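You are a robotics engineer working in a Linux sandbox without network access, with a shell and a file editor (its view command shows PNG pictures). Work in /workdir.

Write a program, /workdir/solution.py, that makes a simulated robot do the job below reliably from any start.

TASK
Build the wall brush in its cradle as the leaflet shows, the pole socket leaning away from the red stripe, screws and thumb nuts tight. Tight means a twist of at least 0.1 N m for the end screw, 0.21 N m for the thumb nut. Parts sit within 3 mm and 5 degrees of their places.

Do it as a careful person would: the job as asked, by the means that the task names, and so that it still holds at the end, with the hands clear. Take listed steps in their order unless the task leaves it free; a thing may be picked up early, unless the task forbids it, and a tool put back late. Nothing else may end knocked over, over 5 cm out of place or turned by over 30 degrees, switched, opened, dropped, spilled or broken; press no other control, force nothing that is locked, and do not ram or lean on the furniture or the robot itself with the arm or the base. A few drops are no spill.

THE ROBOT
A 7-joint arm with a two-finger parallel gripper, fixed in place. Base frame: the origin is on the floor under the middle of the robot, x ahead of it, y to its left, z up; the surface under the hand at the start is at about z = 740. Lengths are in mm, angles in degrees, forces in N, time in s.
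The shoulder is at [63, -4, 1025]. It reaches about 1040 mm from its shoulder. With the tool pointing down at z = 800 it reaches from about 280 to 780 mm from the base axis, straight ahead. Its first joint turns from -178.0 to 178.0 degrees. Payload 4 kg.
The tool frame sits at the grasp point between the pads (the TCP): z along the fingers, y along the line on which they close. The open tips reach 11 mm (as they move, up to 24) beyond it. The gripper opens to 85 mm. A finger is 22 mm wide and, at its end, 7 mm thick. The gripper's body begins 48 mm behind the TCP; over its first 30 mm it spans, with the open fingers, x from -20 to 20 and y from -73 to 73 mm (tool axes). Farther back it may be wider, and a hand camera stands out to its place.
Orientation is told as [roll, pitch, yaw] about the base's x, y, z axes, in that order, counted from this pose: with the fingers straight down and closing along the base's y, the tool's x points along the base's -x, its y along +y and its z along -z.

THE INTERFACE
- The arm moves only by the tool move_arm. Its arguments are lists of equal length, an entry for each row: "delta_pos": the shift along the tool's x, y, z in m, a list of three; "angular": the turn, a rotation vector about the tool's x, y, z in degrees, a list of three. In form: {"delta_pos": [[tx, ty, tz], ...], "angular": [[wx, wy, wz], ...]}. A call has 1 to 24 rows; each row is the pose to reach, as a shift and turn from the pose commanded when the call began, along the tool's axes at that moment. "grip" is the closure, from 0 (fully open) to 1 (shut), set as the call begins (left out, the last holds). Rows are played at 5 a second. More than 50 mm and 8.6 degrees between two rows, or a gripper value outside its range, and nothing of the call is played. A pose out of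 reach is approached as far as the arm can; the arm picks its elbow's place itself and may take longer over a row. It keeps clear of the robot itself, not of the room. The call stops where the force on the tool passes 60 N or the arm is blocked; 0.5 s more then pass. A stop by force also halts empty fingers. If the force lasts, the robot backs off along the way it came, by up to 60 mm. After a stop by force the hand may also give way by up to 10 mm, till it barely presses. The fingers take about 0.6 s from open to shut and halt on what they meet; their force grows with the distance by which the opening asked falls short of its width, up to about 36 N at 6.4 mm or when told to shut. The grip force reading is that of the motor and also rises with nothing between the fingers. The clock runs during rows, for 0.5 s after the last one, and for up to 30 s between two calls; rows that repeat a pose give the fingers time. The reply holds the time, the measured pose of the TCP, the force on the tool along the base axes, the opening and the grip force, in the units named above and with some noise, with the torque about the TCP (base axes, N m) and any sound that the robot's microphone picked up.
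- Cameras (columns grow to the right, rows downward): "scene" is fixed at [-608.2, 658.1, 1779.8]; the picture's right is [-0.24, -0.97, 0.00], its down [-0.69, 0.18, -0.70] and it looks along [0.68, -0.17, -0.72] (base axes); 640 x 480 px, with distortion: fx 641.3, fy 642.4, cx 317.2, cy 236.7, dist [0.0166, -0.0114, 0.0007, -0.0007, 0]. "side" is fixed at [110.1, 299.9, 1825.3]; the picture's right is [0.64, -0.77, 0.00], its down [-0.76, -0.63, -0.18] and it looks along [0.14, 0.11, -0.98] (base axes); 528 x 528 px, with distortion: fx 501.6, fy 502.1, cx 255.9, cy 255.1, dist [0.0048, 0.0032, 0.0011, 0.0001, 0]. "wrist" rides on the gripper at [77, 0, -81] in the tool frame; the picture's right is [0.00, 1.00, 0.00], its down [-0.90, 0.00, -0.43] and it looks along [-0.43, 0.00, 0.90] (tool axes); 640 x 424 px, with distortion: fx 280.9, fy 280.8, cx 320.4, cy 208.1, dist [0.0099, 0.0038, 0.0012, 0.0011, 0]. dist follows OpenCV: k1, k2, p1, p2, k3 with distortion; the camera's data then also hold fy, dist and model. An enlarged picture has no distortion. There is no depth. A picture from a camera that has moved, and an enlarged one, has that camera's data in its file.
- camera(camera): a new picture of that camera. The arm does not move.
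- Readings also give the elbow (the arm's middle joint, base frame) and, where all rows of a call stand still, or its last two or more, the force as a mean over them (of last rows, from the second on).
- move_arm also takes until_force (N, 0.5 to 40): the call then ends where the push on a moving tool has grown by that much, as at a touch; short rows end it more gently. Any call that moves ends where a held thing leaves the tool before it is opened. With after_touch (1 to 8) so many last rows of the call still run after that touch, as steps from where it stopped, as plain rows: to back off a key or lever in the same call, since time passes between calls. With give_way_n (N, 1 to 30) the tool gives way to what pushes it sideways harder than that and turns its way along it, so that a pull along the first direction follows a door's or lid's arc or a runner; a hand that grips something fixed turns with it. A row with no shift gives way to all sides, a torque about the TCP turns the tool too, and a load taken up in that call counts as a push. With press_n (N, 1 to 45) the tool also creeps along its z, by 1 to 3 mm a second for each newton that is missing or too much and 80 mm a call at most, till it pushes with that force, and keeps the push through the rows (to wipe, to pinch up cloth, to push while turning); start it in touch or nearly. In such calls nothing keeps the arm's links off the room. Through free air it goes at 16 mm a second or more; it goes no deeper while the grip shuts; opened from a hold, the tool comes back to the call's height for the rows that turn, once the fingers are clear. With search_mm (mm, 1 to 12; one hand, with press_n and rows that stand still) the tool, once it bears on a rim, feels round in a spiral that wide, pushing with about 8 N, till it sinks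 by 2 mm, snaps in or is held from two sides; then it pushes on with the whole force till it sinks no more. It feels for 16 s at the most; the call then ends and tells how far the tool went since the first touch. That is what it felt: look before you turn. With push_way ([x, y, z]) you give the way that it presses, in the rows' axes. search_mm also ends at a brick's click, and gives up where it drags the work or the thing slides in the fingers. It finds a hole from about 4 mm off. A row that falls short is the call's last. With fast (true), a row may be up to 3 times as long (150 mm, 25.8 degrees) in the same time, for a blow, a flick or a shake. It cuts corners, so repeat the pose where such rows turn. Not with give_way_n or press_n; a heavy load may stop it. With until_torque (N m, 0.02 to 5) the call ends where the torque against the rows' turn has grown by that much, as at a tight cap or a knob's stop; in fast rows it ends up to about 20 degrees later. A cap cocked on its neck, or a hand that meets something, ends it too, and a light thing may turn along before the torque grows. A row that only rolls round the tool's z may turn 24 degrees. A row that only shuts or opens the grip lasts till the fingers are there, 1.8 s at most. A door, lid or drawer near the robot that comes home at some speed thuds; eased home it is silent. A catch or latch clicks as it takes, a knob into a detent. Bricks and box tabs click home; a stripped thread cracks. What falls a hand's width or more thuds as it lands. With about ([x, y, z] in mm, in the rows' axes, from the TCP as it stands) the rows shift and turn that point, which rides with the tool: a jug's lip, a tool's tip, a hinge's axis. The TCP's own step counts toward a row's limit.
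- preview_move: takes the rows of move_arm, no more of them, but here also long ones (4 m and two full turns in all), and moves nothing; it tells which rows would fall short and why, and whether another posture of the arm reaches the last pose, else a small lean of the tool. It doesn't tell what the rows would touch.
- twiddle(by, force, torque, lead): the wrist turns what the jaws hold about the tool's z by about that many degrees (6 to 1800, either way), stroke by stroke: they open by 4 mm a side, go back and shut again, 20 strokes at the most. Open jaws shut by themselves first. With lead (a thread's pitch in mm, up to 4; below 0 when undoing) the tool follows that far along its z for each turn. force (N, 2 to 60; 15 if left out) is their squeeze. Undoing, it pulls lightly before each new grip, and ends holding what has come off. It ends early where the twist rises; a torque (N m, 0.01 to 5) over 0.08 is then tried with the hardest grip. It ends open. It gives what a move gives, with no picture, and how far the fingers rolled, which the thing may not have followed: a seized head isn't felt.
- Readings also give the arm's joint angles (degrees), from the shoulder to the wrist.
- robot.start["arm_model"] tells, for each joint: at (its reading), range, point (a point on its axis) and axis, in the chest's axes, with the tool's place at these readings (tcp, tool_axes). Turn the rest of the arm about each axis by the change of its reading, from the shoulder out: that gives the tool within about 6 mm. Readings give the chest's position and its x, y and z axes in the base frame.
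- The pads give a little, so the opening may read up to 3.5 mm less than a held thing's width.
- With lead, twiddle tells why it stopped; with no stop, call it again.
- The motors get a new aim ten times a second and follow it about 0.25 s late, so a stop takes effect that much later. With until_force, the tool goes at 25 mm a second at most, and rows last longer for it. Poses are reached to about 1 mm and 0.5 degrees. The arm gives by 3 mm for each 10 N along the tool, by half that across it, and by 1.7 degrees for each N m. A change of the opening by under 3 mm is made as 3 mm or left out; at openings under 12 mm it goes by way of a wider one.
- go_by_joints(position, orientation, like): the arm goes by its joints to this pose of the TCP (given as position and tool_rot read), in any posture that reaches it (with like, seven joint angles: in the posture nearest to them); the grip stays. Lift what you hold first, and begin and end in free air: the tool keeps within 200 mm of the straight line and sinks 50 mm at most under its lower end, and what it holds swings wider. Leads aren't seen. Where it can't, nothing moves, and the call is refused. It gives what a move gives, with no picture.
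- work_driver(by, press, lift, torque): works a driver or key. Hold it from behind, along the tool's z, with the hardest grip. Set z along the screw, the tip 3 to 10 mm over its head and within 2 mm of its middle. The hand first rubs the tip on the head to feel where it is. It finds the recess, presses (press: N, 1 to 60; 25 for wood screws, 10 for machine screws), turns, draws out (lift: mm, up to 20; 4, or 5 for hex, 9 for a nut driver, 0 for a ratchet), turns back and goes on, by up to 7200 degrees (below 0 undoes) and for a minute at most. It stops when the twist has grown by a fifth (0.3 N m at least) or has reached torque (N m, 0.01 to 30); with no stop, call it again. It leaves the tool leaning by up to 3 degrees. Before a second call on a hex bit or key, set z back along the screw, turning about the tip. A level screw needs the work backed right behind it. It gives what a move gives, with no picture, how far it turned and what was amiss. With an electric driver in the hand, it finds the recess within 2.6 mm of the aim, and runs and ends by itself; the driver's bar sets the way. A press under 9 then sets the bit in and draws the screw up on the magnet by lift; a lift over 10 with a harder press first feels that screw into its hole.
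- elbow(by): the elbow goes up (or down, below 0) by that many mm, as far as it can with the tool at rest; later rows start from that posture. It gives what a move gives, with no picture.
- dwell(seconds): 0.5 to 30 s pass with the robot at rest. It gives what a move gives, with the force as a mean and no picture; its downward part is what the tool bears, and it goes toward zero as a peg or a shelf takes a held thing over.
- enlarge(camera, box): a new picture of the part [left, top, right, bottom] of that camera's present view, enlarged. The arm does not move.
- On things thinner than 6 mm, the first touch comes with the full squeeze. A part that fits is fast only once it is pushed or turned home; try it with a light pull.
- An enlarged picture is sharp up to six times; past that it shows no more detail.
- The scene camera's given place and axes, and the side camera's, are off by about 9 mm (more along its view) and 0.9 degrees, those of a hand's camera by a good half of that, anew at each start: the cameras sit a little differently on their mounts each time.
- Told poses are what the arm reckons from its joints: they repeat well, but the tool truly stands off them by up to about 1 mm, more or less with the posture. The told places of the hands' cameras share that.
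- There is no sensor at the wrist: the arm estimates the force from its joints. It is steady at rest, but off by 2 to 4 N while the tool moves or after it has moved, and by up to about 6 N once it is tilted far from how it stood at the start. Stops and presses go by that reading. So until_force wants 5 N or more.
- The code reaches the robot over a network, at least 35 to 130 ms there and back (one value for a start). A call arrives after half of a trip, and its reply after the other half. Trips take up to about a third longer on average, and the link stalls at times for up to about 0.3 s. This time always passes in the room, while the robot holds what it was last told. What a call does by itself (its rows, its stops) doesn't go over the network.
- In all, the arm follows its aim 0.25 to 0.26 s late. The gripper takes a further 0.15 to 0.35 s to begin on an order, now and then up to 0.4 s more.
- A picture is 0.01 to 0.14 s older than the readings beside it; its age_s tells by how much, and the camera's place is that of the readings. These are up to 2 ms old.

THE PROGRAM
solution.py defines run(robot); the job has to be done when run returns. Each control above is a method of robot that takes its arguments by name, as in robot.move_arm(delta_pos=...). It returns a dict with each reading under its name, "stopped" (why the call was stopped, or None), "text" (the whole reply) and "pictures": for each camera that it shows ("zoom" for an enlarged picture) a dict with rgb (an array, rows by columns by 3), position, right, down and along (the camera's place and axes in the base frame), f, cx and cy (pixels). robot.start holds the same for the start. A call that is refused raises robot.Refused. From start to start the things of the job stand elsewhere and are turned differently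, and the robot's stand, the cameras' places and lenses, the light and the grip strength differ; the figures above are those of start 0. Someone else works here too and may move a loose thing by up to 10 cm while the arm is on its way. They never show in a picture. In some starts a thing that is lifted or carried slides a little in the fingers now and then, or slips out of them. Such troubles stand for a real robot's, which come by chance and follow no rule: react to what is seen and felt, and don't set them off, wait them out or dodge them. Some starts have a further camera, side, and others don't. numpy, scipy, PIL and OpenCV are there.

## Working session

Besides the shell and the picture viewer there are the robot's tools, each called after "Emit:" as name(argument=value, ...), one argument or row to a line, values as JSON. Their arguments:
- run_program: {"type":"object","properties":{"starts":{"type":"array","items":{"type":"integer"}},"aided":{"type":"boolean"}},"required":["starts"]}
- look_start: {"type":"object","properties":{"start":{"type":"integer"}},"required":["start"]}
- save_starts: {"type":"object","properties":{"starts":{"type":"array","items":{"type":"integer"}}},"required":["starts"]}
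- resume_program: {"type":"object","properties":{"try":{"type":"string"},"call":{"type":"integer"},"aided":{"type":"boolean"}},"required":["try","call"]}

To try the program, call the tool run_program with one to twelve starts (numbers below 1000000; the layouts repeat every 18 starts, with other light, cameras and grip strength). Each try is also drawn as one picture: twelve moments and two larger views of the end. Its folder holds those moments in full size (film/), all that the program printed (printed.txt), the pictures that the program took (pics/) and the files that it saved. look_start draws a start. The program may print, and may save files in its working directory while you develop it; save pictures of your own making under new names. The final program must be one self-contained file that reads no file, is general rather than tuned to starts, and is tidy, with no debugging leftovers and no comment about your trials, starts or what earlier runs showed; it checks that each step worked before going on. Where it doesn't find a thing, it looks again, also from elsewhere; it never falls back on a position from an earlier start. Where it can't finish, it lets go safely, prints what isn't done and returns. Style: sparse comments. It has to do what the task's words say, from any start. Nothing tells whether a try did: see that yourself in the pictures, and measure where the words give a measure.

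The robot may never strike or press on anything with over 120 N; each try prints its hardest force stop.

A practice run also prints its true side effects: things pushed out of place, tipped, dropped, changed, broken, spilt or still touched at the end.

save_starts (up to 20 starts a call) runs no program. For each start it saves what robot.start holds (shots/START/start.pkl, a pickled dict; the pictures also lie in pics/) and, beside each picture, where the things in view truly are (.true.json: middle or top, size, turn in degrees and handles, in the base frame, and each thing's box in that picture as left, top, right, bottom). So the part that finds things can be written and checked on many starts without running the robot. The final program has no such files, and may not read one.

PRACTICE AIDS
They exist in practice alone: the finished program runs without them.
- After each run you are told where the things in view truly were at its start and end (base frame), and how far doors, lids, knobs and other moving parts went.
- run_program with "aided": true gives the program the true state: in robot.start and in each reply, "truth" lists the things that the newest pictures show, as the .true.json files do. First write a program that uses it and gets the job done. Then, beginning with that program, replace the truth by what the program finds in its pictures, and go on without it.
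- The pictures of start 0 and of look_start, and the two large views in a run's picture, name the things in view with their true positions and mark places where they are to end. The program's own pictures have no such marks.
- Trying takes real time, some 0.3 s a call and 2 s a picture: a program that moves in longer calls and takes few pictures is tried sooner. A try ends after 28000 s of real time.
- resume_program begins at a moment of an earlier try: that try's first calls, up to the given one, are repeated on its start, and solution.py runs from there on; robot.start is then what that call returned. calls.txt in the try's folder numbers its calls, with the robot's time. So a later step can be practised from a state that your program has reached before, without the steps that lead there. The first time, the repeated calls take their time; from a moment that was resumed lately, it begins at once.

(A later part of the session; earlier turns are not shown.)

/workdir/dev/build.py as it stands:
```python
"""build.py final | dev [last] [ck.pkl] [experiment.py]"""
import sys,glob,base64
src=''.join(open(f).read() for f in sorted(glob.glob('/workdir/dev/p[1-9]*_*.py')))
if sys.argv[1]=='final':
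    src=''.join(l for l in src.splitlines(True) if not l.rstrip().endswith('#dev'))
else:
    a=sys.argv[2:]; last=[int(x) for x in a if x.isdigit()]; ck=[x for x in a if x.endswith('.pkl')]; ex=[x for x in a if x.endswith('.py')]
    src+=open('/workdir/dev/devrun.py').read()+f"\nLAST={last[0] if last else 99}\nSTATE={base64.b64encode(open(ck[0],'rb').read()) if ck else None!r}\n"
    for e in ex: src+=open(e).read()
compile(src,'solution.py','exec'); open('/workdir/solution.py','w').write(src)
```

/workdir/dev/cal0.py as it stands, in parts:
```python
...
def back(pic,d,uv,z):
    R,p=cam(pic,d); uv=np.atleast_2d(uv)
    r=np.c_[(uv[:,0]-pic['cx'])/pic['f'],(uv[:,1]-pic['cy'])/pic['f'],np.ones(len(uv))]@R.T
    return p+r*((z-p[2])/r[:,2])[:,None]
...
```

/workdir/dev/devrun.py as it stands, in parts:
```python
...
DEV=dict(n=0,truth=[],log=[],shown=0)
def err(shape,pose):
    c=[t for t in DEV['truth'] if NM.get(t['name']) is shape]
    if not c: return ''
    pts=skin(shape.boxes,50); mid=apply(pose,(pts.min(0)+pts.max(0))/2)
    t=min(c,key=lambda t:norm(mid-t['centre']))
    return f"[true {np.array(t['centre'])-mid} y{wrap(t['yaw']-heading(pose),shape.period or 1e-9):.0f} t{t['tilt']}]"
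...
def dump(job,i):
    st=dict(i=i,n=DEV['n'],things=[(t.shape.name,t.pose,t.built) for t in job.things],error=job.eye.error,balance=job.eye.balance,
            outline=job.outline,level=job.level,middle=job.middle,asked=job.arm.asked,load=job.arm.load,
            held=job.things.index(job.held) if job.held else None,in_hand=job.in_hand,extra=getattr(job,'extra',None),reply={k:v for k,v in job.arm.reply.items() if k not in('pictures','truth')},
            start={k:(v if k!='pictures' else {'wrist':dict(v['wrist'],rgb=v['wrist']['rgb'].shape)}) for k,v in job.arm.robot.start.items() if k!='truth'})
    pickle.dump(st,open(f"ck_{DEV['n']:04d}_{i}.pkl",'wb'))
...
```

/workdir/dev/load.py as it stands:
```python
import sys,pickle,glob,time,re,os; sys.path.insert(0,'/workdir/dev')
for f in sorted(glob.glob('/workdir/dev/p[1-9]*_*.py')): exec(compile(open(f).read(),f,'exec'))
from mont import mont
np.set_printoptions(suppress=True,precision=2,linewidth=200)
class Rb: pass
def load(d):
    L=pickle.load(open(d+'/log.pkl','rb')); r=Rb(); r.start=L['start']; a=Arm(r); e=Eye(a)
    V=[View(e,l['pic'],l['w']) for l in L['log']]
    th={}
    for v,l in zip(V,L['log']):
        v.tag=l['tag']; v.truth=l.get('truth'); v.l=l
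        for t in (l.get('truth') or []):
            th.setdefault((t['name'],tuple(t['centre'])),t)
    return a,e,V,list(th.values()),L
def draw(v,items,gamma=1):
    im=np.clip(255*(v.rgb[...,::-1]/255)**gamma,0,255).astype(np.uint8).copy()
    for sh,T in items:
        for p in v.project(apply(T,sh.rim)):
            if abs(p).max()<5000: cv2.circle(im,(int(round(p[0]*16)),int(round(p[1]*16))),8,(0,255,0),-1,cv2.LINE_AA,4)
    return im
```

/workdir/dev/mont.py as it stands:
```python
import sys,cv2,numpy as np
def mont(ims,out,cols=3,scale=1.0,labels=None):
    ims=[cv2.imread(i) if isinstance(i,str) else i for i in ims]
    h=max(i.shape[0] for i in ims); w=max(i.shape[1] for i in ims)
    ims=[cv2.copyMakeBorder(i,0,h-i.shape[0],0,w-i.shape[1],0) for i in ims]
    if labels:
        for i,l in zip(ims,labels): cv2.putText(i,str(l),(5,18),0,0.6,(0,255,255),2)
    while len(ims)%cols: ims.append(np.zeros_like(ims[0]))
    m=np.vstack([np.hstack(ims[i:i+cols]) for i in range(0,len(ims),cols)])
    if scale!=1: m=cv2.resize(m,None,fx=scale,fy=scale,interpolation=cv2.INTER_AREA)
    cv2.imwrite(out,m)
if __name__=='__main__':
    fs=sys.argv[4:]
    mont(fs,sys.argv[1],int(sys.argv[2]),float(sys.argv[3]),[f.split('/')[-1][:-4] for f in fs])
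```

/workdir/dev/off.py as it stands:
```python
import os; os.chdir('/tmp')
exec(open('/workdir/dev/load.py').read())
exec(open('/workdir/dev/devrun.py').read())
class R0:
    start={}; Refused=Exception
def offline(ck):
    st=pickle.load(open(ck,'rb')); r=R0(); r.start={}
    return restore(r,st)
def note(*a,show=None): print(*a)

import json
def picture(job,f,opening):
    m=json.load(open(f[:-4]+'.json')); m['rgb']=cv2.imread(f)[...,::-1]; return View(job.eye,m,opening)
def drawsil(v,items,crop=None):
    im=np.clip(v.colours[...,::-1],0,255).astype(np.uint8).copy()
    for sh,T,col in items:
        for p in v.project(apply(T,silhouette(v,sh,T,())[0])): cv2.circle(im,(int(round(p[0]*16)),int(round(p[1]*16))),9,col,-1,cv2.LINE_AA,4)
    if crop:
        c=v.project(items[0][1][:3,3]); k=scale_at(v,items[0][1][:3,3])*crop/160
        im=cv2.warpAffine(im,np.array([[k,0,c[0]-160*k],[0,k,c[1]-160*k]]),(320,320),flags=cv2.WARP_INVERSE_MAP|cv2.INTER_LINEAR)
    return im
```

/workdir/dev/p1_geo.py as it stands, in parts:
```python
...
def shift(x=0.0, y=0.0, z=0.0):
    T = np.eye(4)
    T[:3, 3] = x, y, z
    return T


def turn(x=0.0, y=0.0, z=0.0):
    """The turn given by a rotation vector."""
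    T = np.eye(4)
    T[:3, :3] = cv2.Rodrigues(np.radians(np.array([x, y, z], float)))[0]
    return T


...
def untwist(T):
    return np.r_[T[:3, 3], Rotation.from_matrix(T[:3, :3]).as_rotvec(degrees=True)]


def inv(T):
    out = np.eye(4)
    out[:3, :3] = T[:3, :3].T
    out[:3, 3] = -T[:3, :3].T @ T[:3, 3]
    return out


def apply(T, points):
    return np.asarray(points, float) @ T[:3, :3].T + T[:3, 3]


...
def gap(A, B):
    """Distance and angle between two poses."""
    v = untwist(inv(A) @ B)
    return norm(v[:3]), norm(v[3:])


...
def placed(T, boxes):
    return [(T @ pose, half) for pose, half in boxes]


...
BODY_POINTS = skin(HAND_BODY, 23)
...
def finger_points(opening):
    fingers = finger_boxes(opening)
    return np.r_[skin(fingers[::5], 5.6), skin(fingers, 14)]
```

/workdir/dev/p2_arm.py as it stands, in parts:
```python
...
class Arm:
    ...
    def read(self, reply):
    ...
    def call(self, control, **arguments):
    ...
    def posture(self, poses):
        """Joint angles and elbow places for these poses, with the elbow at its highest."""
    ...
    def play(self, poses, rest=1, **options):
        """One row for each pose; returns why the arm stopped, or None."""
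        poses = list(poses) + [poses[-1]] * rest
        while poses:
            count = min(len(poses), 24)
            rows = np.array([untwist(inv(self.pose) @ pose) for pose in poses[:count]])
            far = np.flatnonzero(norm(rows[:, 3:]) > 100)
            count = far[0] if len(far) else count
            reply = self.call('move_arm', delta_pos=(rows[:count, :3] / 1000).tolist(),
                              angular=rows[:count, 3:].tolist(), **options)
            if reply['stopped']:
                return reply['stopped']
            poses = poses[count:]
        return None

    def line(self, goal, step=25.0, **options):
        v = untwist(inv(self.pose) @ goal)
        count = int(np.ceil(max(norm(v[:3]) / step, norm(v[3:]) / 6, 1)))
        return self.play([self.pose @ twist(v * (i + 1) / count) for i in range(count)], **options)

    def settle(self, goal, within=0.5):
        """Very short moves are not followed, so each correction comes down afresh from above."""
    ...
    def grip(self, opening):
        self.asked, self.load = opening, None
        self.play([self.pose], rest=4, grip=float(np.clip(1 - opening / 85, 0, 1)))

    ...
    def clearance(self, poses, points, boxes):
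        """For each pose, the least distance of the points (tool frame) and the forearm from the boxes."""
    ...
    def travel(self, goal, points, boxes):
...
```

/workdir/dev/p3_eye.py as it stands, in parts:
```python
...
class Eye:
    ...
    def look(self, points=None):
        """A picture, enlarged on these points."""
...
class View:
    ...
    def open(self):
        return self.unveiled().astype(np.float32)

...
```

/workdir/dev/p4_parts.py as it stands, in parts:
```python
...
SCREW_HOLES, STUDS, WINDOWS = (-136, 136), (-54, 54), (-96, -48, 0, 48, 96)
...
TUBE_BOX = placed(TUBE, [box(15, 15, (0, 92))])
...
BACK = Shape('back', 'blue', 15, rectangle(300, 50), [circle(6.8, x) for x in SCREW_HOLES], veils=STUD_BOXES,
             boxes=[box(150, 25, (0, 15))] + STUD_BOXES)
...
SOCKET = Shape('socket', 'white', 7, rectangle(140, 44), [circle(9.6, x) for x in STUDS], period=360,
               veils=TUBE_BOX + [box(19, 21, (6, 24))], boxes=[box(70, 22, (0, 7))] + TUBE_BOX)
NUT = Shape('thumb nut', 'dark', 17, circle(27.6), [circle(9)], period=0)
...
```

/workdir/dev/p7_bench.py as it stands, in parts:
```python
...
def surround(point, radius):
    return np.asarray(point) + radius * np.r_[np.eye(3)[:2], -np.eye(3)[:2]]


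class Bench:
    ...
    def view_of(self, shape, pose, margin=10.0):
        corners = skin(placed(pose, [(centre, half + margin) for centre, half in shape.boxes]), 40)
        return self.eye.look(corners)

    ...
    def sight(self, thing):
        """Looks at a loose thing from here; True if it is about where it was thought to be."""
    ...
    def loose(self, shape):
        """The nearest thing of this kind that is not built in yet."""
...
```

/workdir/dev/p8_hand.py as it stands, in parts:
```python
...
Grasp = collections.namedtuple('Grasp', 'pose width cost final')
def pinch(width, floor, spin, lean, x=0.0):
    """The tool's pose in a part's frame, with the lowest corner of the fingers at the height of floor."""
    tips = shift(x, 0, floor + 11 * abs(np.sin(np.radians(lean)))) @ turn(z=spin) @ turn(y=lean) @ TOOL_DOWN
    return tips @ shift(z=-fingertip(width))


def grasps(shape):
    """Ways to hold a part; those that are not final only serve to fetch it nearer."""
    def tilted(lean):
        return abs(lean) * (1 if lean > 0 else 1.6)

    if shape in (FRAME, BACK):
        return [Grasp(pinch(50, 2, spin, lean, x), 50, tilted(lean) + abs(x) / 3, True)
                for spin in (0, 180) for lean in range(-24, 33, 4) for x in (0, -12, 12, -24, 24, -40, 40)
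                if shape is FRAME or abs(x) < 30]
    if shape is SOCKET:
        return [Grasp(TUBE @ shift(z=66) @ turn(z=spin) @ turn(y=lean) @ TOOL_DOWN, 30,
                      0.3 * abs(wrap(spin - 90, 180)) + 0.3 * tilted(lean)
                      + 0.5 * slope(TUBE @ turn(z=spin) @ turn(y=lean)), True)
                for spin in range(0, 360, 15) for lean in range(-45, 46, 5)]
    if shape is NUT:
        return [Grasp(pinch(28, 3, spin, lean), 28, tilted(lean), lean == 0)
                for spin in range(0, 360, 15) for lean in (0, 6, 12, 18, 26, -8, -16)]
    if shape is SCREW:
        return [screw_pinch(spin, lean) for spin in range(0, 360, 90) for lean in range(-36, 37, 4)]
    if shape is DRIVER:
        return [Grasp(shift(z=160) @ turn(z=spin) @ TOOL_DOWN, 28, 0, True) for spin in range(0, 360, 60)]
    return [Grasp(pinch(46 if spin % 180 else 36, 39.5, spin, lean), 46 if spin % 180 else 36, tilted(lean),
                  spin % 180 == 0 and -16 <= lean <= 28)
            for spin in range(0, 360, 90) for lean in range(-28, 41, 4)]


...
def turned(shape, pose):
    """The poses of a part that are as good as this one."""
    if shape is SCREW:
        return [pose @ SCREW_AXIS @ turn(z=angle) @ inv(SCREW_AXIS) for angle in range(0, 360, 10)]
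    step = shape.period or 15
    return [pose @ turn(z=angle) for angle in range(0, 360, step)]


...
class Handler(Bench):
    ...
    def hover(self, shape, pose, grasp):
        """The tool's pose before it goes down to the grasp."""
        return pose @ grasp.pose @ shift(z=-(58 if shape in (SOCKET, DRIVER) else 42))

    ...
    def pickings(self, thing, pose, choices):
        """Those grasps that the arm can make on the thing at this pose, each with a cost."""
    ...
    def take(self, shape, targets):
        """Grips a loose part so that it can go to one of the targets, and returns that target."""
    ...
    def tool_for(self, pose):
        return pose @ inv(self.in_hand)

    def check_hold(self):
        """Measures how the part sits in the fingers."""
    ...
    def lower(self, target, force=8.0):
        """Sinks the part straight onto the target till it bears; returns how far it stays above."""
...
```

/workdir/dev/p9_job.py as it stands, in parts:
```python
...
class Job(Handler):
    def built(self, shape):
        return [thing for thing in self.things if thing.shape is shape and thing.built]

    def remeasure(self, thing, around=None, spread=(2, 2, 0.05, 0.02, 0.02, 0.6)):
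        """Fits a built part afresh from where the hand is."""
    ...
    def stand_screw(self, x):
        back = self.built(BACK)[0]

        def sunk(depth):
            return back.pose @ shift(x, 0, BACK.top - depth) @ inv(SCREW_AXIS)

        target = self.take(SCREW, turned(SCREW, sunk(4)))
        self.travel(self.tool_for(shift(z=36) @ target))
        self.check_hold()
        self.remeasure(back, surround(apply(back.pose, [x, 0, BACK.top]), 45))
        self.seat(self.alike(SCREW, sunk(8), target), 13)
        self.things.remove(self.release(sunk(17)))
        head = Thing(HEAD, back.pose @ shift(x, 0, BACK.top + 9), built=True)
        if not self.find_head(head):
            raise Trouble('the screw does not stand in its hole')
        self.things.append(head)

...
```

```bash
cd /workdir; cat > dev/n.sh <<'EOF'
#!/bin/bash
# short view of a try's notes
sed -E 's/\| (gripper_force|joint angles|elbow|chest position|chest axes|clock|tool_rot): [^|]*//g; s/stopped in row [0-9]+: the force o/F/' /workdir/runs/$1/notes.txt | cut -c1-${2:-230}
EOF
chmod +x dev/n.sh; dev/n.sh 016_start17 300; cat runs/016_start17/printed.txt
```

```text
283 plan screw None
287 sight screw 0.69 [ 3.   0.5  0.  -0.  -0.   6.9] [true [ 0.6  0.1 -1.3] y-179 t82]
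291 pick screw 10.40 31.90 [ 0.2 -0.2  2.1] [-0.   0.1  0.4  0.4  0.1 -0. ]
293 outline screw 0.79 [ 0.7  0.2 -0.3 -0.  -0.1  0.6] [true [ 1.3  0.3 -0.9] y125 t80]
297 lower screw None [0.2 2.  6.7] [ 0.7  0.  -0.5 -0.1 -0.1  0.1]
299 plan screw None
304 sight screw 0.63 [ 1.9 -1.4  0.  -0.  -0.  -0.8] [true [-0.3  1.1 -1.3] y179 t82]
307 pick screw 10.70 32.40 [2.2 0.  0.8] [ 0.5  0.   0.5  0.2  0.1 -0. ]
309 outline screw 0.53 [ 1.5 -0.   0.  -0.   0.8 -2. ] [true [-0.9 -0.3 -0.4] y143 t81]
313 lower screw None [-1.3  2.1  5.7] [ 0.4 -0.1 -0.  -0.5  0.3 -0.1]
315 plan screw (16, array([ 15. ,  -0. ,  27.1,  31.3,  -0. , 177.3]))
320 sight screw 0.74 [0.2 0.8 0.  0.  0.  1.8] [true [ 0.4  0.2 -1.3] y117 t82]
323 pick screw 10.40 31.90 [ 0.2  1.9 -0.1] [-0.  -0.   0.3 -0.   0.2 -0.3]
325 outline screw 0.83 [-0.2  0.5 -0.1 -0.   1.  -0.9] [true [ 0.5  0.8 -1.7] y119 t82]
330 outline screw 0.85 [-0.   0.  -0.1  0.  -0.4  0. ] [true [ 1.4 -0.5 -0.2] y166 t2]
331 remeasure back 0.66 [ 0.9 -1.   0.   0.   0.  -0.2] [true [1.1 0.7 0.5] y0 t0]
334 lower screw None [ 1.4 -1.7  3.2] [-1.8  0.1 -0.5 -0.3  0.2 -0.2]
337 head 0.80 [-1.5  2.  -0.1  0.   0.   0. ]
337 == done the screw at -136 None 183
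337 plan screw (21, array([ 15. ,  -0. ,  27.1,  31.3,  -0. , 177.3]))
343 sight screw 0.96 [-0.1 -0.7  0.   0.   0.  -0.1] [true [ 0.4  1.  -1.3] y118 t82]
349 pick screw 10.70 31.40 [0.  0.8 0.1] [-0.1  0.4 -0.3 -0.   0.1 -0.1]
351 outline screw 0.62 [ 0.5  0.7 -0.2  0.  -0.2 -2.4] [true [ 1.5  0.7 -0.9] y107 t84]
355 outline screw 0.75 [-0.9  0.3  0.3  0.   2.3  0.3] [true [ 0.7 -0.1  1.3] y159 t2]
356 remeasure back 0.72 [-3.4  0.6 -0.   0.   0.   0. ] [true [2.5 0.3 0.5] y0 t0]
359 lower screw None [ 2.3 -2.2  1.6] [-1.6  0.4 -0.4  0.3 -0.  -0.3]
362 head 0.86 [2.1 1.8 0.  0.  0.  0. ]
362 == done the screw at 136 None 69
366 sight tool block 1.00 [-0.8 -1.2 -0.   0.  -0.   0.1] [true [0.5 0.9 0. ] y0 t0]
369 pick screwdriver 26.70 32.10 [1.3 1.  0.8] [ 0.2  0.2 -0.1 -0.   0.1 -0.1]
371 outline screwdriver 0.65 [ 1.7  0.6 -0.   0.1  0.1 -0. ] [true [-0.1  0.1 -0.3] y-0 t1]
374 outline screwdriver 0.69 [ 0.1 -0.  -0.   0.  -0.1  0. ] [true [-0.6 -0.5  0.2] y0 t1]
375 head 0.75 [-0.6 -0.2  0.   0.   0.   0. ]
379 work_driver {'by': 3600, 'press': 10, 'lift': 4, 'torque': 0.25} clock: 719.5 | position: [463.3, 334.8, 977.1] | contact_force: [1.8, 0.9, 0.0] | moment: [-0.11, 0.21, 0.09] | gripper_width: 26.7 | turned: 473.0
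380 work_driver {'by': 3600, 'press': 10, 'lift': 4, 'torque': 0.25} clock: 770.7 | position: [462.6, 334.1, 973.7] | contact_force: [0.5, 0.7, -1.6] | moment: [-0.1, 0.03, -0.26] | gripper_width: 26.7 | turned: 856.0
381 work_driver {'by': 3600, 'press': 10, 'lift': 4, 'torque': 0.25} clock: 799.9 | position: [463.6, 333.8, 968.1] | contact_force: [0.9, 0.3, 0.1] | moment: [-0.02, 0.12, -0.14] | gripper_width: 26.7 | turned: 466.0 | stopped: the twist has grown
381 driven the twist has grown 0.99 [-0.02, 0.12, -0.14]
384 == done tightening the screw at -136 803.90 310
386 outline screwdriver 0.74 [ 0.2 -0.4  0.1 -0.1 -0.  -0. ] [true [-0.7  0.4  0.2] y-0 t1]
387 head 0.77 [ 0.6  0.2 -0.   0.   0.   0. ]
391 work_driver {'by': 3600, 'press': 10, 'lift': 4, 'torque': 0.25} clock: 871.2 | position: [462.1, 62.9, 976.2] | contact_force: [0.8, 0.7, -1.7] | moment: [-0.03, 0.02, -0.19] | gripper_width: 26.7 | turned: 664.0
392 work_driver {'by': 3600, 'press': 10, 'lift': 4, 'torque': 0.25} clock: 920.6 | position: [462.3, 62.9, 974.5] | contact_force: [0.2, -0.3, -1.7] | moment: [0.1, -0.13, -0.2] | gripper_width: 26.7 | turned: 907.0
393 work_driver {'by': 3600, 'press': 10, 'lift': 4, 'torque': 0.25} clock: 950.8 | position: [463.5, 63.1, 968.0] | contact_force: [1.2, -0.3, -0.1] | moment: [-0.05, 0.21, -0.16] | gripper_width: 26.7 | turned: 416.0 | stopped: the twist has grown
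393 driven the twist has grown 0.97 [-0.05, 0.21, -0.16]
396 == done tightening the screw at 136 956.30 260
398 outline screwdriver 0.69 [ 0.1 -0.   0.  -0.  -0.2  0. ] [true [-0.5  0.5  0.1] y-0 t1]
399 sight tool block 1.00 [-0.2  0.2 -0.   0.  -0.   0. ] [true [0.6 0.7 0. ] y0 t0]
406 lower screwdriver None [1.6 2.2 6.7] [ 0.  -0.1 -0.2 -0.  -0.2  0. ]
408 == done putting the screwdriver back 978.00 30
408 plan socket (8, array([  0. ,  27.9,  65.8,   0. ,  -0. , -90. ]))
415 sight socket 1.00 [-0.7  0.1  0.   0.   0.  -0.1] [true [0.9 0.5 0.3] y0 t0]
418 pick socket 28.70 31.70 [ 1.5  1.  -0.9] [-0.7 -0.2 -0.3 -0.   0.1 -0.1]
420 hold socket 1.00 [-0.3 -0.7  0.9 -0.   0.1  0.1] 1.00 [-0.3 -0.7  1.   0.   0.1  0.1] [true [ 0.4  0.6 -0.2] y0 t0]
424 hold socket 1.00 [ 0.  -0.1  0.   0.2  0.   0. ] 1.00 [ 0.  -0.   0.1  0.3  0.   0. ] [true [-0.8 -0.3 -1. ] y-0 t0]
425 remeasure back 0.99 [ 2.1  0.7  0.   0.  -0.  -0.4] [true [0.8 0.3 0.5] y-0 t0]
430 lower socket F [0.6 1.3 0.7] [ 0.4  0.9  1.2  0.1 -0.1  0.2]
433 remeasure socket 1.00 [ 1.1 -1.3  0.   0.  -0.   0.2] [true [0.9 0.5 0.3] y0 t0]
433 == done the socket None 51
```

```bash
cd /workdir
ls runs/016_start17/*.pkl; cat > /tmp/t5.py <<'EOF'
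exec(open('/workdir/dev/off.py').read())
job=offline(sorted(glob.glob('/workdir/runs/016_start17/ck*'))[-1]); back=job.built(BACK)[0]; arm=job.arm; sock=job.built(SOCKET)[0]
g=grasps(NUT)[0]
tube=placed(sock.pose,TUBE_BOX)
np.set_printoptions(precision=0)
for x in STUDS:
  for z in (35,22):
    T=np.array([back.pose@shift(x,0,z)@turn(z=a)@g.pose for a in range(0,360,15)])
    print(x,z,arm.clearance(T,finger_points(38),tube),arm.clearance(T,BODY_POINTS,tube).min())
print(np.arange(0,360,15.)); print(arm.posture(T)[0][:,6])
EOF
python3 /tmp/t5.py
cat > dev/e4.py <<'EOF'

def experiment(job):
    arm=job.arm; eye=job.eye; back=job.built(BACK)[0]
    nut=job.loose(NUT)
    pk=job.pickings(nut,nut.pose,[g for g in grasps(NUT) if g.final])
    g=min(pk,key=lambda i:i[0]+abs(arm.posture(nut.pose@i[1].pose)[0][0,6])/10)[1]
    arm.grip(44); job.travel(job.hover(NUT,nut.pose,g)); job.sight(nut); arm.line(nut.pose@g.pose,step=5)
    P=arm.pose
    for by in (30,60,90,120,180,270,400):
        arm.settle(P)
        c=arm.reply['clock']; r=arm.call('twiddle',by=by,force=15,torque=0.3)
        note('end',by,untwist(inv(P)@arm.pose),arm.opening,r['clock']-c,r['stopped'])
        arm.line(shift(z=3)@P)
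    job.view_of(NUT,nut.pose)
EOF
python3 dev/build.py dev $(ls runs/016_start17/ck_0433*) dev/e4.py
```

```text
runs/016_start17/ck_0337_9.pkl
runs/016_start17/ck_0362_10.pkl
runs/016_start17/ck_0384_11.pkl
runs/016_start17/ck_0396_12.pkl
runs/016_start17/ck_0408_13.pkl
runs/016_start17/ck_0433_14.pkl
-54 35 [ 20.  24.  19.  14.   8.   2.  -5. -11.  -9. -10.  -0.  12.  20.  24.  19.  14.   8.   2.  -5. -11.  -9. -10.  -0.  12.] 3.3423162
-54 22 [ 20.  23.  16.  11.   5.   0.  -9. -12. -12. -11.  -3.  12.  20.  23.  16.  11.   5.   0.  -9. -12. -12. -11.  -3.  12.] -0.6935005
54 35 [ 18.  10.  -2. -12. -11. -11.  -5.   1.   6.  11.  17.  23.  18.  10.  -2. -12. -11. -11.  -5.   1.   6.  11.  17.  23.] 3.2542958
54 22 [ 18.  10.  -3. -12. -12. -13.  -9.   0.   5.  10.  15.  22.  18.  10.  -3. -12. -12. -13.  -9.   0.   5.  10.  15.  22.] -1.7510681
[  0.  15.  30.  45.  60.  75.  90. 105. 120. 135. 150. 165. 180. 195. 210. 225. 240. 255. 270. 285. 300. 315. 330. 345.]
[  70.   85.  100.  115.  130.  145.  160.  175. -170. -155. -140. -125. -110.  -95.  -80.  -65.  -50.  -35.  -20.   -5.   10.   25.   40.   55.]
```

Emit:
resume_program(
  try="016_start17",
  call=433,
  aided=true,
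)

```text
start 17: the program crashed; ended at 1094 s after 24 calls; force stops 0; side effects: none; picture: runs/017_start17/film.png
truly, at the start (base frame, mm): brush frame middle [319.0, 313.0, 758.0], turned 83.0 degrees; vinyl bristle block middle [389.0, 504.0, 764.0], turned 14.0 degrees; concrete bristle block middle [292.0, 554.0, 764.0], turned 68.0 degrees; grout bristle block middle [585.0, 607.0, 764.0], turned -78.0 degrees; concrete bristle block middle [463.0, 668.0, 764.0], turned -104.0 degrees; vinyl bristle block middle [500.0, 481.0, 764.0], turned -46.0 degrees; brush back middle [590.0, 382.0, 758.0], turned -95.0 degrees; pole socket middle [594.0, -43.0, 788.0], turned 123.0 degrees; end screw middle [299.0, -82.0, 744.0], turned 160.0 degrees; thumb nut middle [606.0, -177.0, 749.0], turned 130.0 degrees; end screw middle [378.0, -237.0, 744.0], turned -130.0 degrees; thumb nut middle [339.0, 16.0, 749.0], turned -8.0 degrees; frame rest middle [330.0, 231.0, 746.0], turned -90.0 degrees
truly, at the end (base frame, mm): brush frame middle [465.0, 199.0, 786.0], turned -90.0 degrees; brush back middle [465.0, 200.0, 810.0], turned 89.0 degrees; pole socket middle [479.0, 199.0, 855.0], turned -90.0 degrees; end screw middle [464.0, 63.0, 798.0], turned -28.0 degrees; thumb nut middle [606.0, -177.0, 749.0], turned 130.0 degrees; end screw middle [465.0, 335.0, 798.0], turned 86.0 degrees; thumb nut middle [338.0, 16.0, 749.0], turned -136.0 degrees; screw block middle [430.0, -50.0, 749.0], turned -90.0 degrees; tool block middle [426.0, -151.0, 775.0], turned 3.0 degrees; cross screwdriver middle [425.0, -152.0, 841.0], turned 3.0 degrees; frame rest middle [330.0, 231.0, 746.0], turned -90.0 degrees
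Traceback (most recent call last):
  File "solution.py", line 221, in call
    reply = self.read(getattr(self.robot, control)(**arguments))
                      ~~~~~~~~~~~~~~~~~~~~~~~~~~~~^^^^^^^^^^^^^
  File "solution.py", line 1574, in g
    r=f(**k)
Refused: row 1 steps farther than a row can; nothing moved

During handling of the above exception, another exception occurred:

Traceback (most recent call last):
  File "solution.py", line 1602, in run
    if 'experiment' in globals(): return experiment(job)
                                         ~~~~~~~~~~^^^^^
  File "solution.py", line 1625, in experiment
    arm.line(shift(z=3)@P)
    ~~~~~~~~^^^^^^^^^^^^^^
  File "solution.py", line 288, in line
    return self.play([self.pose @ twist(v * (i + 1) / count) for i in range(count)], **options)
           ~~~~~~~~~^^^^^^^^^^^^^^^^^^^^^^^^^^^^^^^^^^^^^^^^^^^^^^^^^^^^^^^^^^^^^^^^^^^^^^^^^^^
  File "solution.py", line 278, in play
    reply = self.call('move_arm', delta_pos=(rows[:count, :3] / 1000).tolist(),
  File "solution.py", line 223, in call
    raise Trouble(f'{control} was refused: {refusal}')
<run_path>.Trouble: move_arm was refused: row 1 steps farther than a row can; nothing moved
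```

```bash
cd /workdir; dev/n.sh 017_start17 400; cat runs/017_start17/printed.txt
```

```text
437 sight thumb nut 1.00 [ 0.9 -0.3  0.  -0.   0.  -1.2] [true [1.2 1.2 0.5] y0 t0]
440 twiddle {'by': 30, 'force': 15, 'torque': 0.3} clock: 1035.7 | position: [337.4, 14.6, 766.2] | contact_force: [0.2, 1.2, -0.2] | mean force: [0.18, 1.17, -0.23] | moment: [-0.15, 0.13, -0.19] | gripper_width: 41.2 | fingers rolled: 30.0 | strokes: 1
440 end 30 [ 0.1  0.3  0.4  0.1  0.  30.1] 41.20 5.50 None
443 twiddle {'by': 60, 'force': 15, 'torque': 0.3} clock: 1045.2 | position: [337.6, 15.0, 767.0] | contact_force: [1.6, 0.0, -0.1] | mean force: [1.58, -0.03, -0.17] | moment: [0.09, 0.26, -0.21] | gripper_width: 42.0 | fingers rolled: 60.0 | strokes: 1
443 end 60 [ 0.3 -0.1 -0.4 -0.  -0.1 60.1] 42.00 6.30 None
446 twiddle {'by': 90, 'force': 15, 'torque': 0.3} clock: 1056.9 | position: [337.8, 13.9, 766.6] | contact_force: [0.0, 0.8, -0.3] | mean force: [-0.02, 0.8, -0.4] | moment: [-0.22, 0.12, -0.2] | gripper_width: 41.5 | fingers rolled: 90.0 | strokes: 2
446 end 90 [ 0.5  1.   0.   0.  -0.3 90. ] 41.50 7.50 None
451 twiddle {'by': 120, 'force': 15, 'torque': 0.3} clock: 1072.6 | position: [337.6, 15.0, 766.6] | contact_force: [0.2, 0.7, -0.6] | mean force: [0.13, 0.63, -0.65] | moment: [-0.15, -0.02, 0.03] | gripper_width: 41.2 | fingers rolled: 120.0 | strokes: 2
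451 end 120 [  0.3  -0.1   0.    0.3   0.1 120. ] 41.20 8.40 None
455 twiddle {'by': 180, 'force': 15, 'torque': 0.3} clock: 1089.0 | position: [337.9, 15.8, 766.7] | contact_force: [0.5, 1.8, -0.6] | mean force: [0.47, 1.75, -0.58] | moment: [-0.32, -0.04, -0.06] | gripper_width: 41.2 | fingers rolled: 180.0 | strokes: 2
455 end 180 [   0.6   -0.9   -0.1   -0.2   -0.3 -179.8] 41.20 9.70 None
Traceback (most recent call last):
  File "solution.py", line 221, in call
    reply = self.read(getattr(self.robot, control)(**arguments))
                      ~~~~~~~~~~~~~~~~~~~~~~~~~~~~^^^^^^^^^^^^^
  File "solution.py", line 1574, in g
    r=f(**k)
Refused: row 1 steps farther than a row can; nothing moved

During handling of the above exception, another exception occurred:

Traceback (most recent call last):
  File "solution.py", line 1602, in run
    if 'experiment' in globals(): return experiment(job)
                                         ~~~~~~~~~~^^^^^
  File "solution.py", line 1625, in experiment
    arm.line(shift(z=3)@P)
    ~~~~~~~~^^^^^^^^^^^^^^
  File "solution.py", line 288, in line
    return self.play([self.pose @ twist(v * (i + 1) / count) for i in range(count)], **options)
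           ~~~~~~~~~^^^^^^^^^^^^^^^^^^^^^^^^^^^^^^^^^^^^^^^^^^^^^^^^^^^^^^^^^^^^^^^^^^^^^^^^^^^
  File "solution.py", line 278, in play
    reply = self.call('move_arm', delta_pos=(rows[:count, :3] / 1000).tolist(),
  File "solution.py", line 223, in call
    raise Trouble(f'{control} was refused: {refusal}')
<run_path>.Trouble: move_arm was refused: row 1 steps farther than a row can; nothing moved
```

```bash
cd /workdir && tail -3 runs/017_start17/moves.txt | cut -c1-300; ls runs/017_start17/*.jpg
python3 - <<'EOF'
def sub(f,a,b,n=1):
    s=open(f).read(); assert s.count(a)>=1,(f,a); open(f,'w').write(s.replace(a,b) if n==0 else s.replace(a,b,n))
P='/workdir/dev/p2_arm.py'
sub(P,"""            poses = poses[count:]
        return None
""","""            if poses[count:] and np.greater(gap(self.pose, poses[count - 1]), (12, 2)).any():
                return 'a row fell short'
            poses = poses[count:]
        return None
""")
P='/workdir/dev/p9_job.py'
sub(P,"""        self.remeasure(back, surround(apply(back.pose, [x, 0, BACK.top]), 45))
""","")
sub('/workdir/dev/p8_hand.py',"Grasp(pinch(28, 3, spin, lean), 28, tilted(lean), lean == 0)","Grasp(pinch(28, 6, spin, lean), 28, tilted(lean), lean == 0)")
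EOF
cat > dev/e4.py <<'EOF'

def experiment(job):
    arm=job.arm; eye=job.eye; back=job.built(BACK)[0]
    x=-54
    stud=back.pose@shift(x,0,35)
    tgt=job.take(NUT,turned(NUT,stud))
    # tool yaw: tightening is clockwise seen from above
    opts=[stud@turn(z=a)@pinch(28,6,0,0) for a in (50,230)]
    T=min(opts,key=lambda T:abs(arm.posture(T)[0][0,6]-35))
    tgt=T@job.in_hand; tgt[:3,3]=stud[:3,3]
    job.travel(job.tool_for(shift(z=30)@tgt)); job.check_hold(); job.remeasure(job.built(SOCKET)[0])
    eye.look(surround(stud[:3,3],35))
    arm.settle(job.tool_for(shift(z=6)@tgt)); eye.look(surround(stud[:3,3],35)); job.extra=tgt; dump(job,90)
    left=job.lower(shift(z=-3)@tgt,6)-3; note('left',left)
    eye.look(surround(stud[:3,3],35)); note('nut',err(NUT,stud),arm.force)
    P=arm.pose; arm.load=None
    for k in range(10):
        r=arm.call('twiddle',by=60,force=15,torque=0.3,lead=1.25)
        note('end',untwist(inv(P)@arm.pose),arm.opening,r['stopped'])
        if k%3==0: eye.look(surround(stud[:3,3],35)); note('nut',err(NUT,stud),[t for t in DEV['truth'] if t['name']=='thumb nut'])
        arm.play([P@turn(z=a) for a in (40,20,0)])
    dump(job,91)
EOF
python3 dev/build.py dev $(ls runs/016_start17/ck_0433*) dev/e4.py
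```

```text
454 move_arm 3 [-0.2 -0.1  3. ] [-0.1  0.1 -0.1] -> [337.5, 14.7, 766.7] [-0.1, -0.1, 179.4] F[-0.6, 0.2, 1.9] M[-0.03, -0.17, -0.12] w41.2 q[2.3, 31.2, -0.5, 137.8, 1.0, 11.1, -4.3] 
455 twiddle 0 [0] [0] -> [337.9, 15.8, 766.7] [-0.2, -0.1, -0.6] F[0.5, 1.8, -0.6] M[-0.32, -0.04, -0.06] w41.2 q[32.9, 36.0, 40.6, 139.0, -63.1, 25.2, -118.0] 
456 move_arm 16 [ 0.3 -0.5 -1.5] [ 0.1  0.2 95.9] -> [335.7, 13.4, 768.3] [0.1, 0.2, -88.3] F[-0.6, 1.3, 0.3] M[-0.18, 0.01, -0.07] w41.2 q[47.6, 101.0, 119.5, 139.7, -74.0, 117.5, -175.2] 
runs/017_start17/fit_0437_sight.jpg
```

Emit:
resume_program(
  try="016_start17",
  call=433,
  aided=true,
)

```text
start 17: the program ran to its end; ended at 1132 s after 45 calls; force stops 0; side effects: none; picture: runs/018_start17/film.png
truly, at the start (base frame, mm): brush frame middle [319.0, 313.0, 758.0], turned 83.0 degrees; vinyl bristle block middle [389.0, 504.0, 764.0], turned 14.0 degrees; concrete bristle block middle [292.0, 554.0, 764.0], turned 68.0 degrees; grout bristle block middle [585.0, 607.0, 764.0], turned -78.0 degrees; concrete bristle block middle [463.0, 668.0, 764.0], turned -104.0 degrees; vinyl bristle block middle [500.0, 481.0, 764.0], turned -46.0 degrees; brush back middle [590.0, 382.0, 758.0], turned -95.0 degrees; pole socket middle [594.0, -43.0, 788.0], turned 123.0 degrees; end screw middle [299.0, -82.0, 744.0], turned 160.0 degrees; thumb nut middle [606.0, -177.0, 749.0], turned 130.0 degrees; end screw middle [378.0, -237.0, 744.0], turned -130.0 degrees; thumb nut middle [339.0, 16.0, 749.0], turned -8.0 degrees; frame rest middle [330.0, 231.0, 746.0], turned -90.0 degrees
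truly, at the end (base frame, mm): brush frame middle [465.0, 200.0, 786.0], turned -90.0 degrees; brush back middle [465.0, 200.0, 810.0], turned 89.0 degrees; pole socket middle [480.0, 200.0, 855.0], turned -90.0 degrees; end screw middle [464.0, 64.0, 798.0], turned -28.0 degrees; thumb nut middle [606.0, -177.0, 749.0], turned 130.0 degrees; end screw middle [466.0, 336.0, 798.0], turned 86.0 degrees; thumb nut middle [466.0, 254.0, 829.0], turned -65.0 degrees; frame rest middle [330.0, 231.0, 746.0], turned -90.0 degrees; leaflet middle [792.0, 242.0, 873.0], turned -90.0 degrees; screw block middle [430.0, -50.0, 749.0], turned -90.0 degrees; cross screwdriver middle [425.0, -152.0, 841.0], turned 3.0 degrees; tool block middle [426.0, -151.0, 775.0], turned 3.0 degrees
```

```bash
cd /workdir; dev/n.sh 018_start17 330 | sed 's/{.by[^}]*}//'; cat runs/018_start17/printed.txt; cd runs/018_start17;  python3 ../../dev/mont.py /tmp/m.png 4 0.6 $(ls pics/*.png | tail -12)
```

```text
433 plan thumb nut (1, array([   0. ,    0. ,   29.6,   -0. ,   -0. , -135. ]))
437 sight thumb nut 1.00 [ 0.7 -0.5  0.  -0.   0.   1.8] [true [1.4 1.  0.5] y-0 t0]
440 pick thumb nut 28.10 31.60 [ 0.9  1.7 -0.2] [ 0.7 -0.1 -0.1  0.2  0.  -0.1]
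442 hold thumb nut 1.00 [ 0.3  0.9  0.1 -0.1  0.  -0. ] 1.00 [ 1.   1.4  1.   0.1 -0.6  0. ] [true [-0.3 -0.   0.5] y-0 t0]
447 hold thumb nut 0.79 [ 0.   0.   0.1  0.1 -0.2  0. ] 0.81 [ 1.6  1.3  1.8  1.2 -2.2  0. ] [true [0.3 0.1 0.9] y-0 t1]
448 remeasure socket 0.89 [ 0.3  0.9  0.  -0.  -0.  -0.1] [true [-0.1  0.8  0.3] y0 t0]
453 lower thumb nut None [1.5 1.2 3.5] [ 0.  -0.4 -1.8 -0.1  0.1 -0.1]
453 left -4.76
454 nut [true [ 0.3  0.3 -4.5] y0 t0] [1.5 1.2 3.5]
455 twiddle  clock: 1058.0 | position: [465.1, 254.1, 850.7] | contact_force: [0.3, -0.1, -0.7] | mean force: [0.54, 0.37, 0.15] | moment: [0.09, 0.17, -0.18] | gripper_width: 41.5 | fingers rolled: 60.0 | strokes: 1
455 end [ 0.2 -0.1  1.   0.1  0.2 59.8] 41.50 None
456 nut [true [ 0.3  0.3 -4.5] y0 t0] [{'name': 'thumb nut', 'centre': [606.0, -177.0, 749.0], 'size': [28.0, 28.0, 17.0], 'yaw': 130.0, 'tilt': 0, 'foot_top_z': [740.0, 757.0]}, {'name': 'thumb nut', 'centre': [465.0, 254.0, 831.0], 'size': [28.0, 28.0, 17.0], 'yaw': 114.0, 'tilt': 0, 'foot_top_z': [822.0, 839.0]}]
458 twiddle  clock: 1066.0 | position: [464.9, 253.8, 851.3] | contact_force: [0.3, 0.5, -0.9] | mean force: [0.26, 0.48, -0.96] | moment: [-0.1, 0.07, -0.12] | gripper_width: 41.5 | fingers rolled: 60.0 | strokes: 1
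458 end [ 0.2 -0.4  0.4 -0.   0.  60.2] 41.50 None
460 twiddle  clock: 1073.9 | position: [465.3, 254.1, 851.7] | contact_force: [1.2, 0.4, 0.1] | mean force: [1.19, 0.41, -0.07] | moment: [0.01, 0.2, 0.02] | gripper_width: 41.5 | fingers rolled: 60.0 | strokes: 1
460 end [ 0.1  0.1 -0.   0.  -0.2 59.6] 41.50 None
462 twiddle  clock: 1081.7 | position: [465.4, 254.1, 851.6] | contact_force: [1.3, 0.6, 0.1] | mean force: [1.34, 0.63, -0.18] | moment: [-0.17, 0.16, -0.3] | gripper_width: 41.5 | fingers rolled: 60.0 | strokes: 1
462 end [-0.   0.1  0.1 -0.1  0.1 60.2] 41.50 None
463 nut [true [ 0.3  1.3 -5.5] y0 t0] [{'name': 'thumb nut', 'centre': [606.0, -177.0, 749.0], 'size': [28.0, 28.0, 17.0], 'yaw': 130.0, 'tilt': 0, 'foot_top_z': [740.0, 757.0]}, {'name': 'thumb nut', 'centre': [465.0, 255.0, 830.0], 'size': [28.0, 28.0, 17.0], 'yaw': -66.0, 'tilt': 0, 'foot_top_z': [822.0, 839.0]}]
465 twiddle  clock: 1089.7 | position: [464.9, 254.0, 851.4] | contact_force: [-0.6, 0.6, -0.3] | mean force: [-0.16, 0.57, -0.72] | moment: [0.01, 0.06, -0.22] | gripper_width: 41.5 | fingers rolled: 60.0 | strokes: 1
465 end [ 0.3 -0.3  0.3  0.2  0.1 59.9] 41.50 None
467 twiddle  clock: 1097.7 | position: [465.4, 254.0, 851.3] | contact_force: [0.6, 0.2, -0.1] | mean force: [0.54, 0.24, -0.54] | moment: [0.13, 0.07, -0.13] | gripper_width: 41.5 | fingers rolled: 60.0 | strokes: 1
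467 end [-0.1  0.1  0.4 -0.   0.  60.1] 41.50 None
469 twiddle  clock: 1105.7 | position: [464.9, 254.1, 851.7] | contact_force: [1.4, 0.8, -0.4] | mean force: [1.13, 1.09, -0.68] | moment: [-0.12, 0.25, -0.37] | gripper_width: 41.5 | fingers rolled: 60.0 | strokes: 1
469 end [ 0.4 -0.2 -0.  -0.   0.  59.8] 41.50 None
470 nut [true [ 0.3  1.3 -5.5] y0 t0] [{'name': 'thumb nut', 'centre': [606.0, -177.0, 749.0], 'size': [28.0, 28.0, 17.0], 'yaw': 130.0, 'tilt': 0, 'foot_top_z': [740.0, 757.0]}, {'name': 'thumb nut', 'centre': [465.0, 255.0, 830.0], 'size': [28.0, 28.0, 17.0], 'yaw': 115.0, 'tilt': 0, 'foot_top_z': [821.0, 838.0]}]
472 twiddle  clock: 1114.1 | position: [465.3, 254.4, 851.4] | contact_force: [0.8, 0.7, -0.4] | mean force: [0.75, 0.66, -0.6] | moment: [-0.04, 0.18, -0.16] | gripper_width: 41.5 | fingers rolled: 60.0 | strokes: 1
472 end [ 0.3  0.3  0.3 -0.   0.  60.1] 41.50 None
474 twiddle  clock: 1122.5 | position: [465.1, 254.1, 851.7] | contact_force: [-0.1, 0.9, -1.1] | mean force: [0.05, 0.61, -1.14] | moment: [-0.2, 0.19, -0.09] | gripper_width: 41.5 | fingers rolled: 60.0 | strokes: 1
474 end [ 0.2 -0.1 -0.  -0.   0.  60. ] 41.50 None
476 twiddle  clock: 1130.5 | position: [465.2, 254.0, 851.5] | contact_force: [0.2, -0.2, 0.4] | mean force: [-0.03, 0.33, 0.1] | moment: [0.02, -0.06, -0.17] | gripper_width: 41.5 | fingers rolled: 60.0 | strokes: 1
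476 end [ 0.1 -0.1  0.2 -0.2 -0.1 60.1] 41.50 None
477 nut [true [ 1.3  0.3 -6.5] y0 t0] [{'name': 'thumb nut', 'centre': [606.0, -177.0, 749.0], 'size': [28.0, 28.0, 17.0], 'yaw': 130.0, 'tilt': 0, 'foot_top_z': [740.0, 757.0]}, {'name': 'thumb nut', 'centre': [466.0, 254.0, 829.0], 'size': [28.0, 28.0, 17.0], 'yaw': -65.0, 'tilt': 0, 'foot_top_z': [821.0, 838.0]}]
```

View /tmp/m.png

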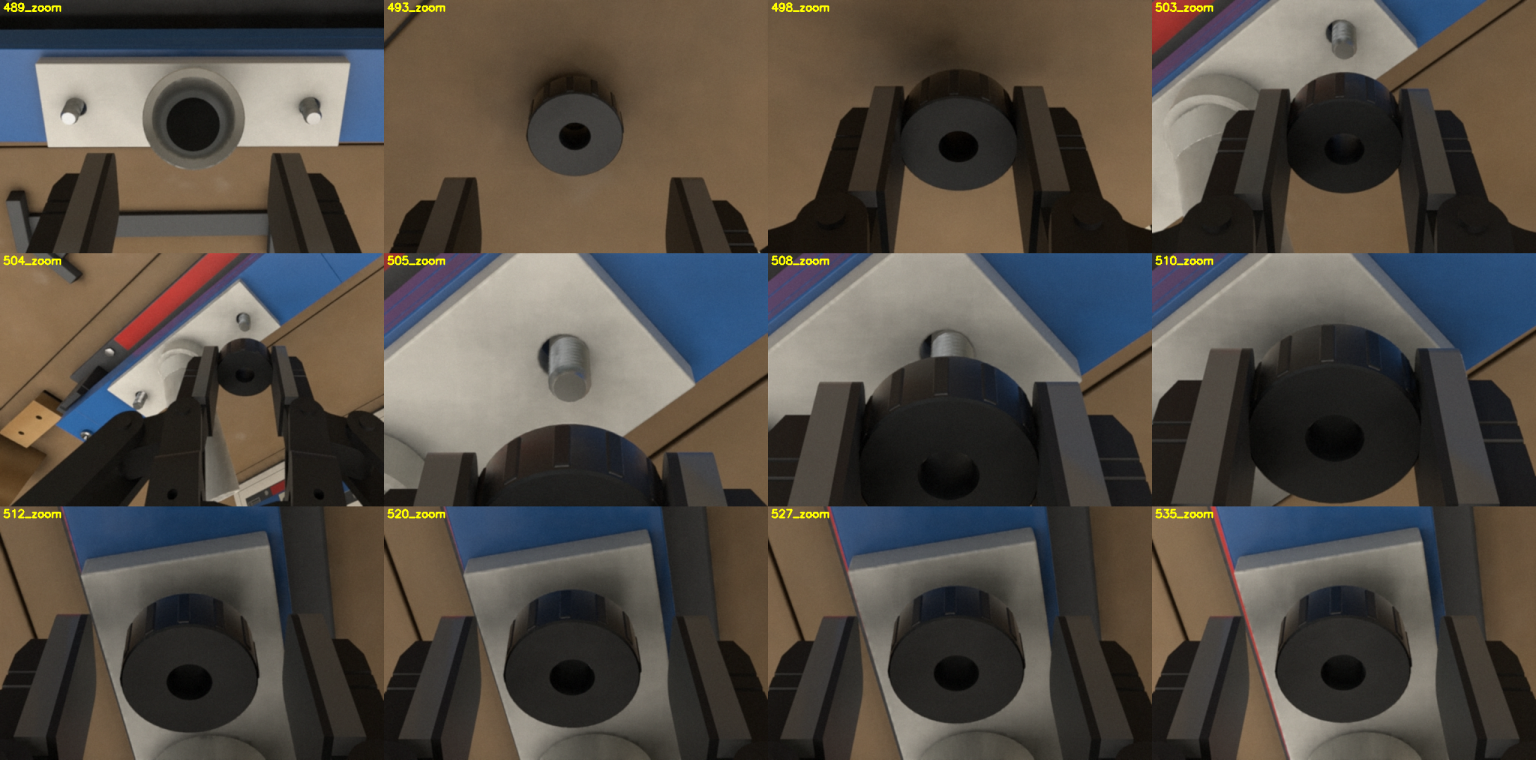

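```bash
cd /workdir && ls runs/018_start17/*.pkl; cat > dev/e4.py <<'EOF'

def experiment(job):
    arm=job.arm; eye=job.eye; back=job.built(BACK)[0]
    stud=back.pose@shift(-54,0,35)
    P=shift(z=-2)@arm.pose@turn(z=-8); arm.line(P); tot=600
    def stroke(tq):
        r=arm.call('twiddle',by=75,force=15,torque=tq,lead=1.25)
        note('end',tq,untwist(inv(P)@arm.pose),arm.opening,r['stopped'])
        a=untwist(inv(P)@arm.pose)[5]
        arm.play([P@turn(z=b) for b in np.linspace(a,0,5)[1:]]); return r
    for k in range(50):
        r=stroke(0.35); tot+=r['fingers rolled']
        if r['stopped']: break
    note('total',tot)
    eye.look(surround(stud[:3,3],35)); note('nut',[t for t in DEV['truth'] if t['name']=='thumb nut'])
    dump(job,92)
    for tq in (0.35,0.35,0.5,0.7,0.9,1.2,1.6): stroke(tq)
    eye.look(surround(stud[:3,3],35)); note('nut',[t for t in DEV['truth'] if t['name']=='thumb nut'])
EOF
python3 dev/build.py dev $(ls runs/018_start17/ck_*_91*) dev/e4.py
```

```text
runs/018_start17/ck_0452_90.pkl
runs/018_start17/ck_0478_91.pkl
```

Emit:
resume_program(
  try="018_start17",
  call=478,
  aided=true,
)

```text
start 17: the program ran to its end; ended at 1422 s after 61 calls; force stops 0; side effects: none; picture: runs/019_start17/film.png
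truly, at the start (base frame, mm): brush frame middle [319.0, 313.0, 758.0], turned 83.0 degrees; vinyl bristle block middle [389.0, 504.0, 764.0], turned 14.0 degrees; concrete bristle block middle [292.0, 554.0, 764.0], turned 68.0 degrees; grout bristle block middle [585.0, 607.0, 764.0], turned -78.0 degrees; concrete bristle block middle [463.0, 668.0, 764.0], turned -104.0 degrees; vinyl bristle block middle [500.0, 481.0, 764.0], turned -46.0 degrees; brush back middle [590.0, 382.0, 758.0], turned -95.0 degrees; pole socket middle [594.0, -43.0, 788.0], turned 123.0 degrees; end screw middle [299.0, -82.0, 744.0], turned 160.0 degrees; thumb nut middle [606.0, -177.0, 749.0], turned 130.0 degrees; end screw middle [378.0, -237.0, 744.0], turned -130.0 degrees; thumb nut middle [339.0, 16.0, 749.0], turned -8.0 degrees; frame rest middle [330.0, 231.0, 746.0], turned -90.0 degrees
truly, at the end (base frame, mm): brush frame middle [465.0, 201.0, 786.0], turned -90.0 degrees; brush back middle [465.0, 201.0, 810.0], turned 89.0 degrees; pole socket middle [480.0, 201.0, 855.0], turned -90.0 degrees; end screw middle [465.0, 65.0, 798.0], turned -28.0 degrees; thumb nut middle [606.0, -177.0, 749.0], turned 130.0 degrees; end screw middle [466.0, 337.0, 798.0], turned 86.0 degrees; thumb nut middle [466.0, 255.0, 824.0], turned 145.0 degrees; frame rest middle [330.0, 231.0, 746.0], turned -90.0 degrees; leaflet middle [792.0, 242.0, 873.0], turned -90.0 degrees; screw block middle [430.0, -50.0, 749.0], turned -90.0 degrees; cross screwdriver middle [425.0, -152.0, 841.0], turned 3.0 degrees; tool block middle [426.0, -151.0, 775.0], turned 3.0 degrees
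```

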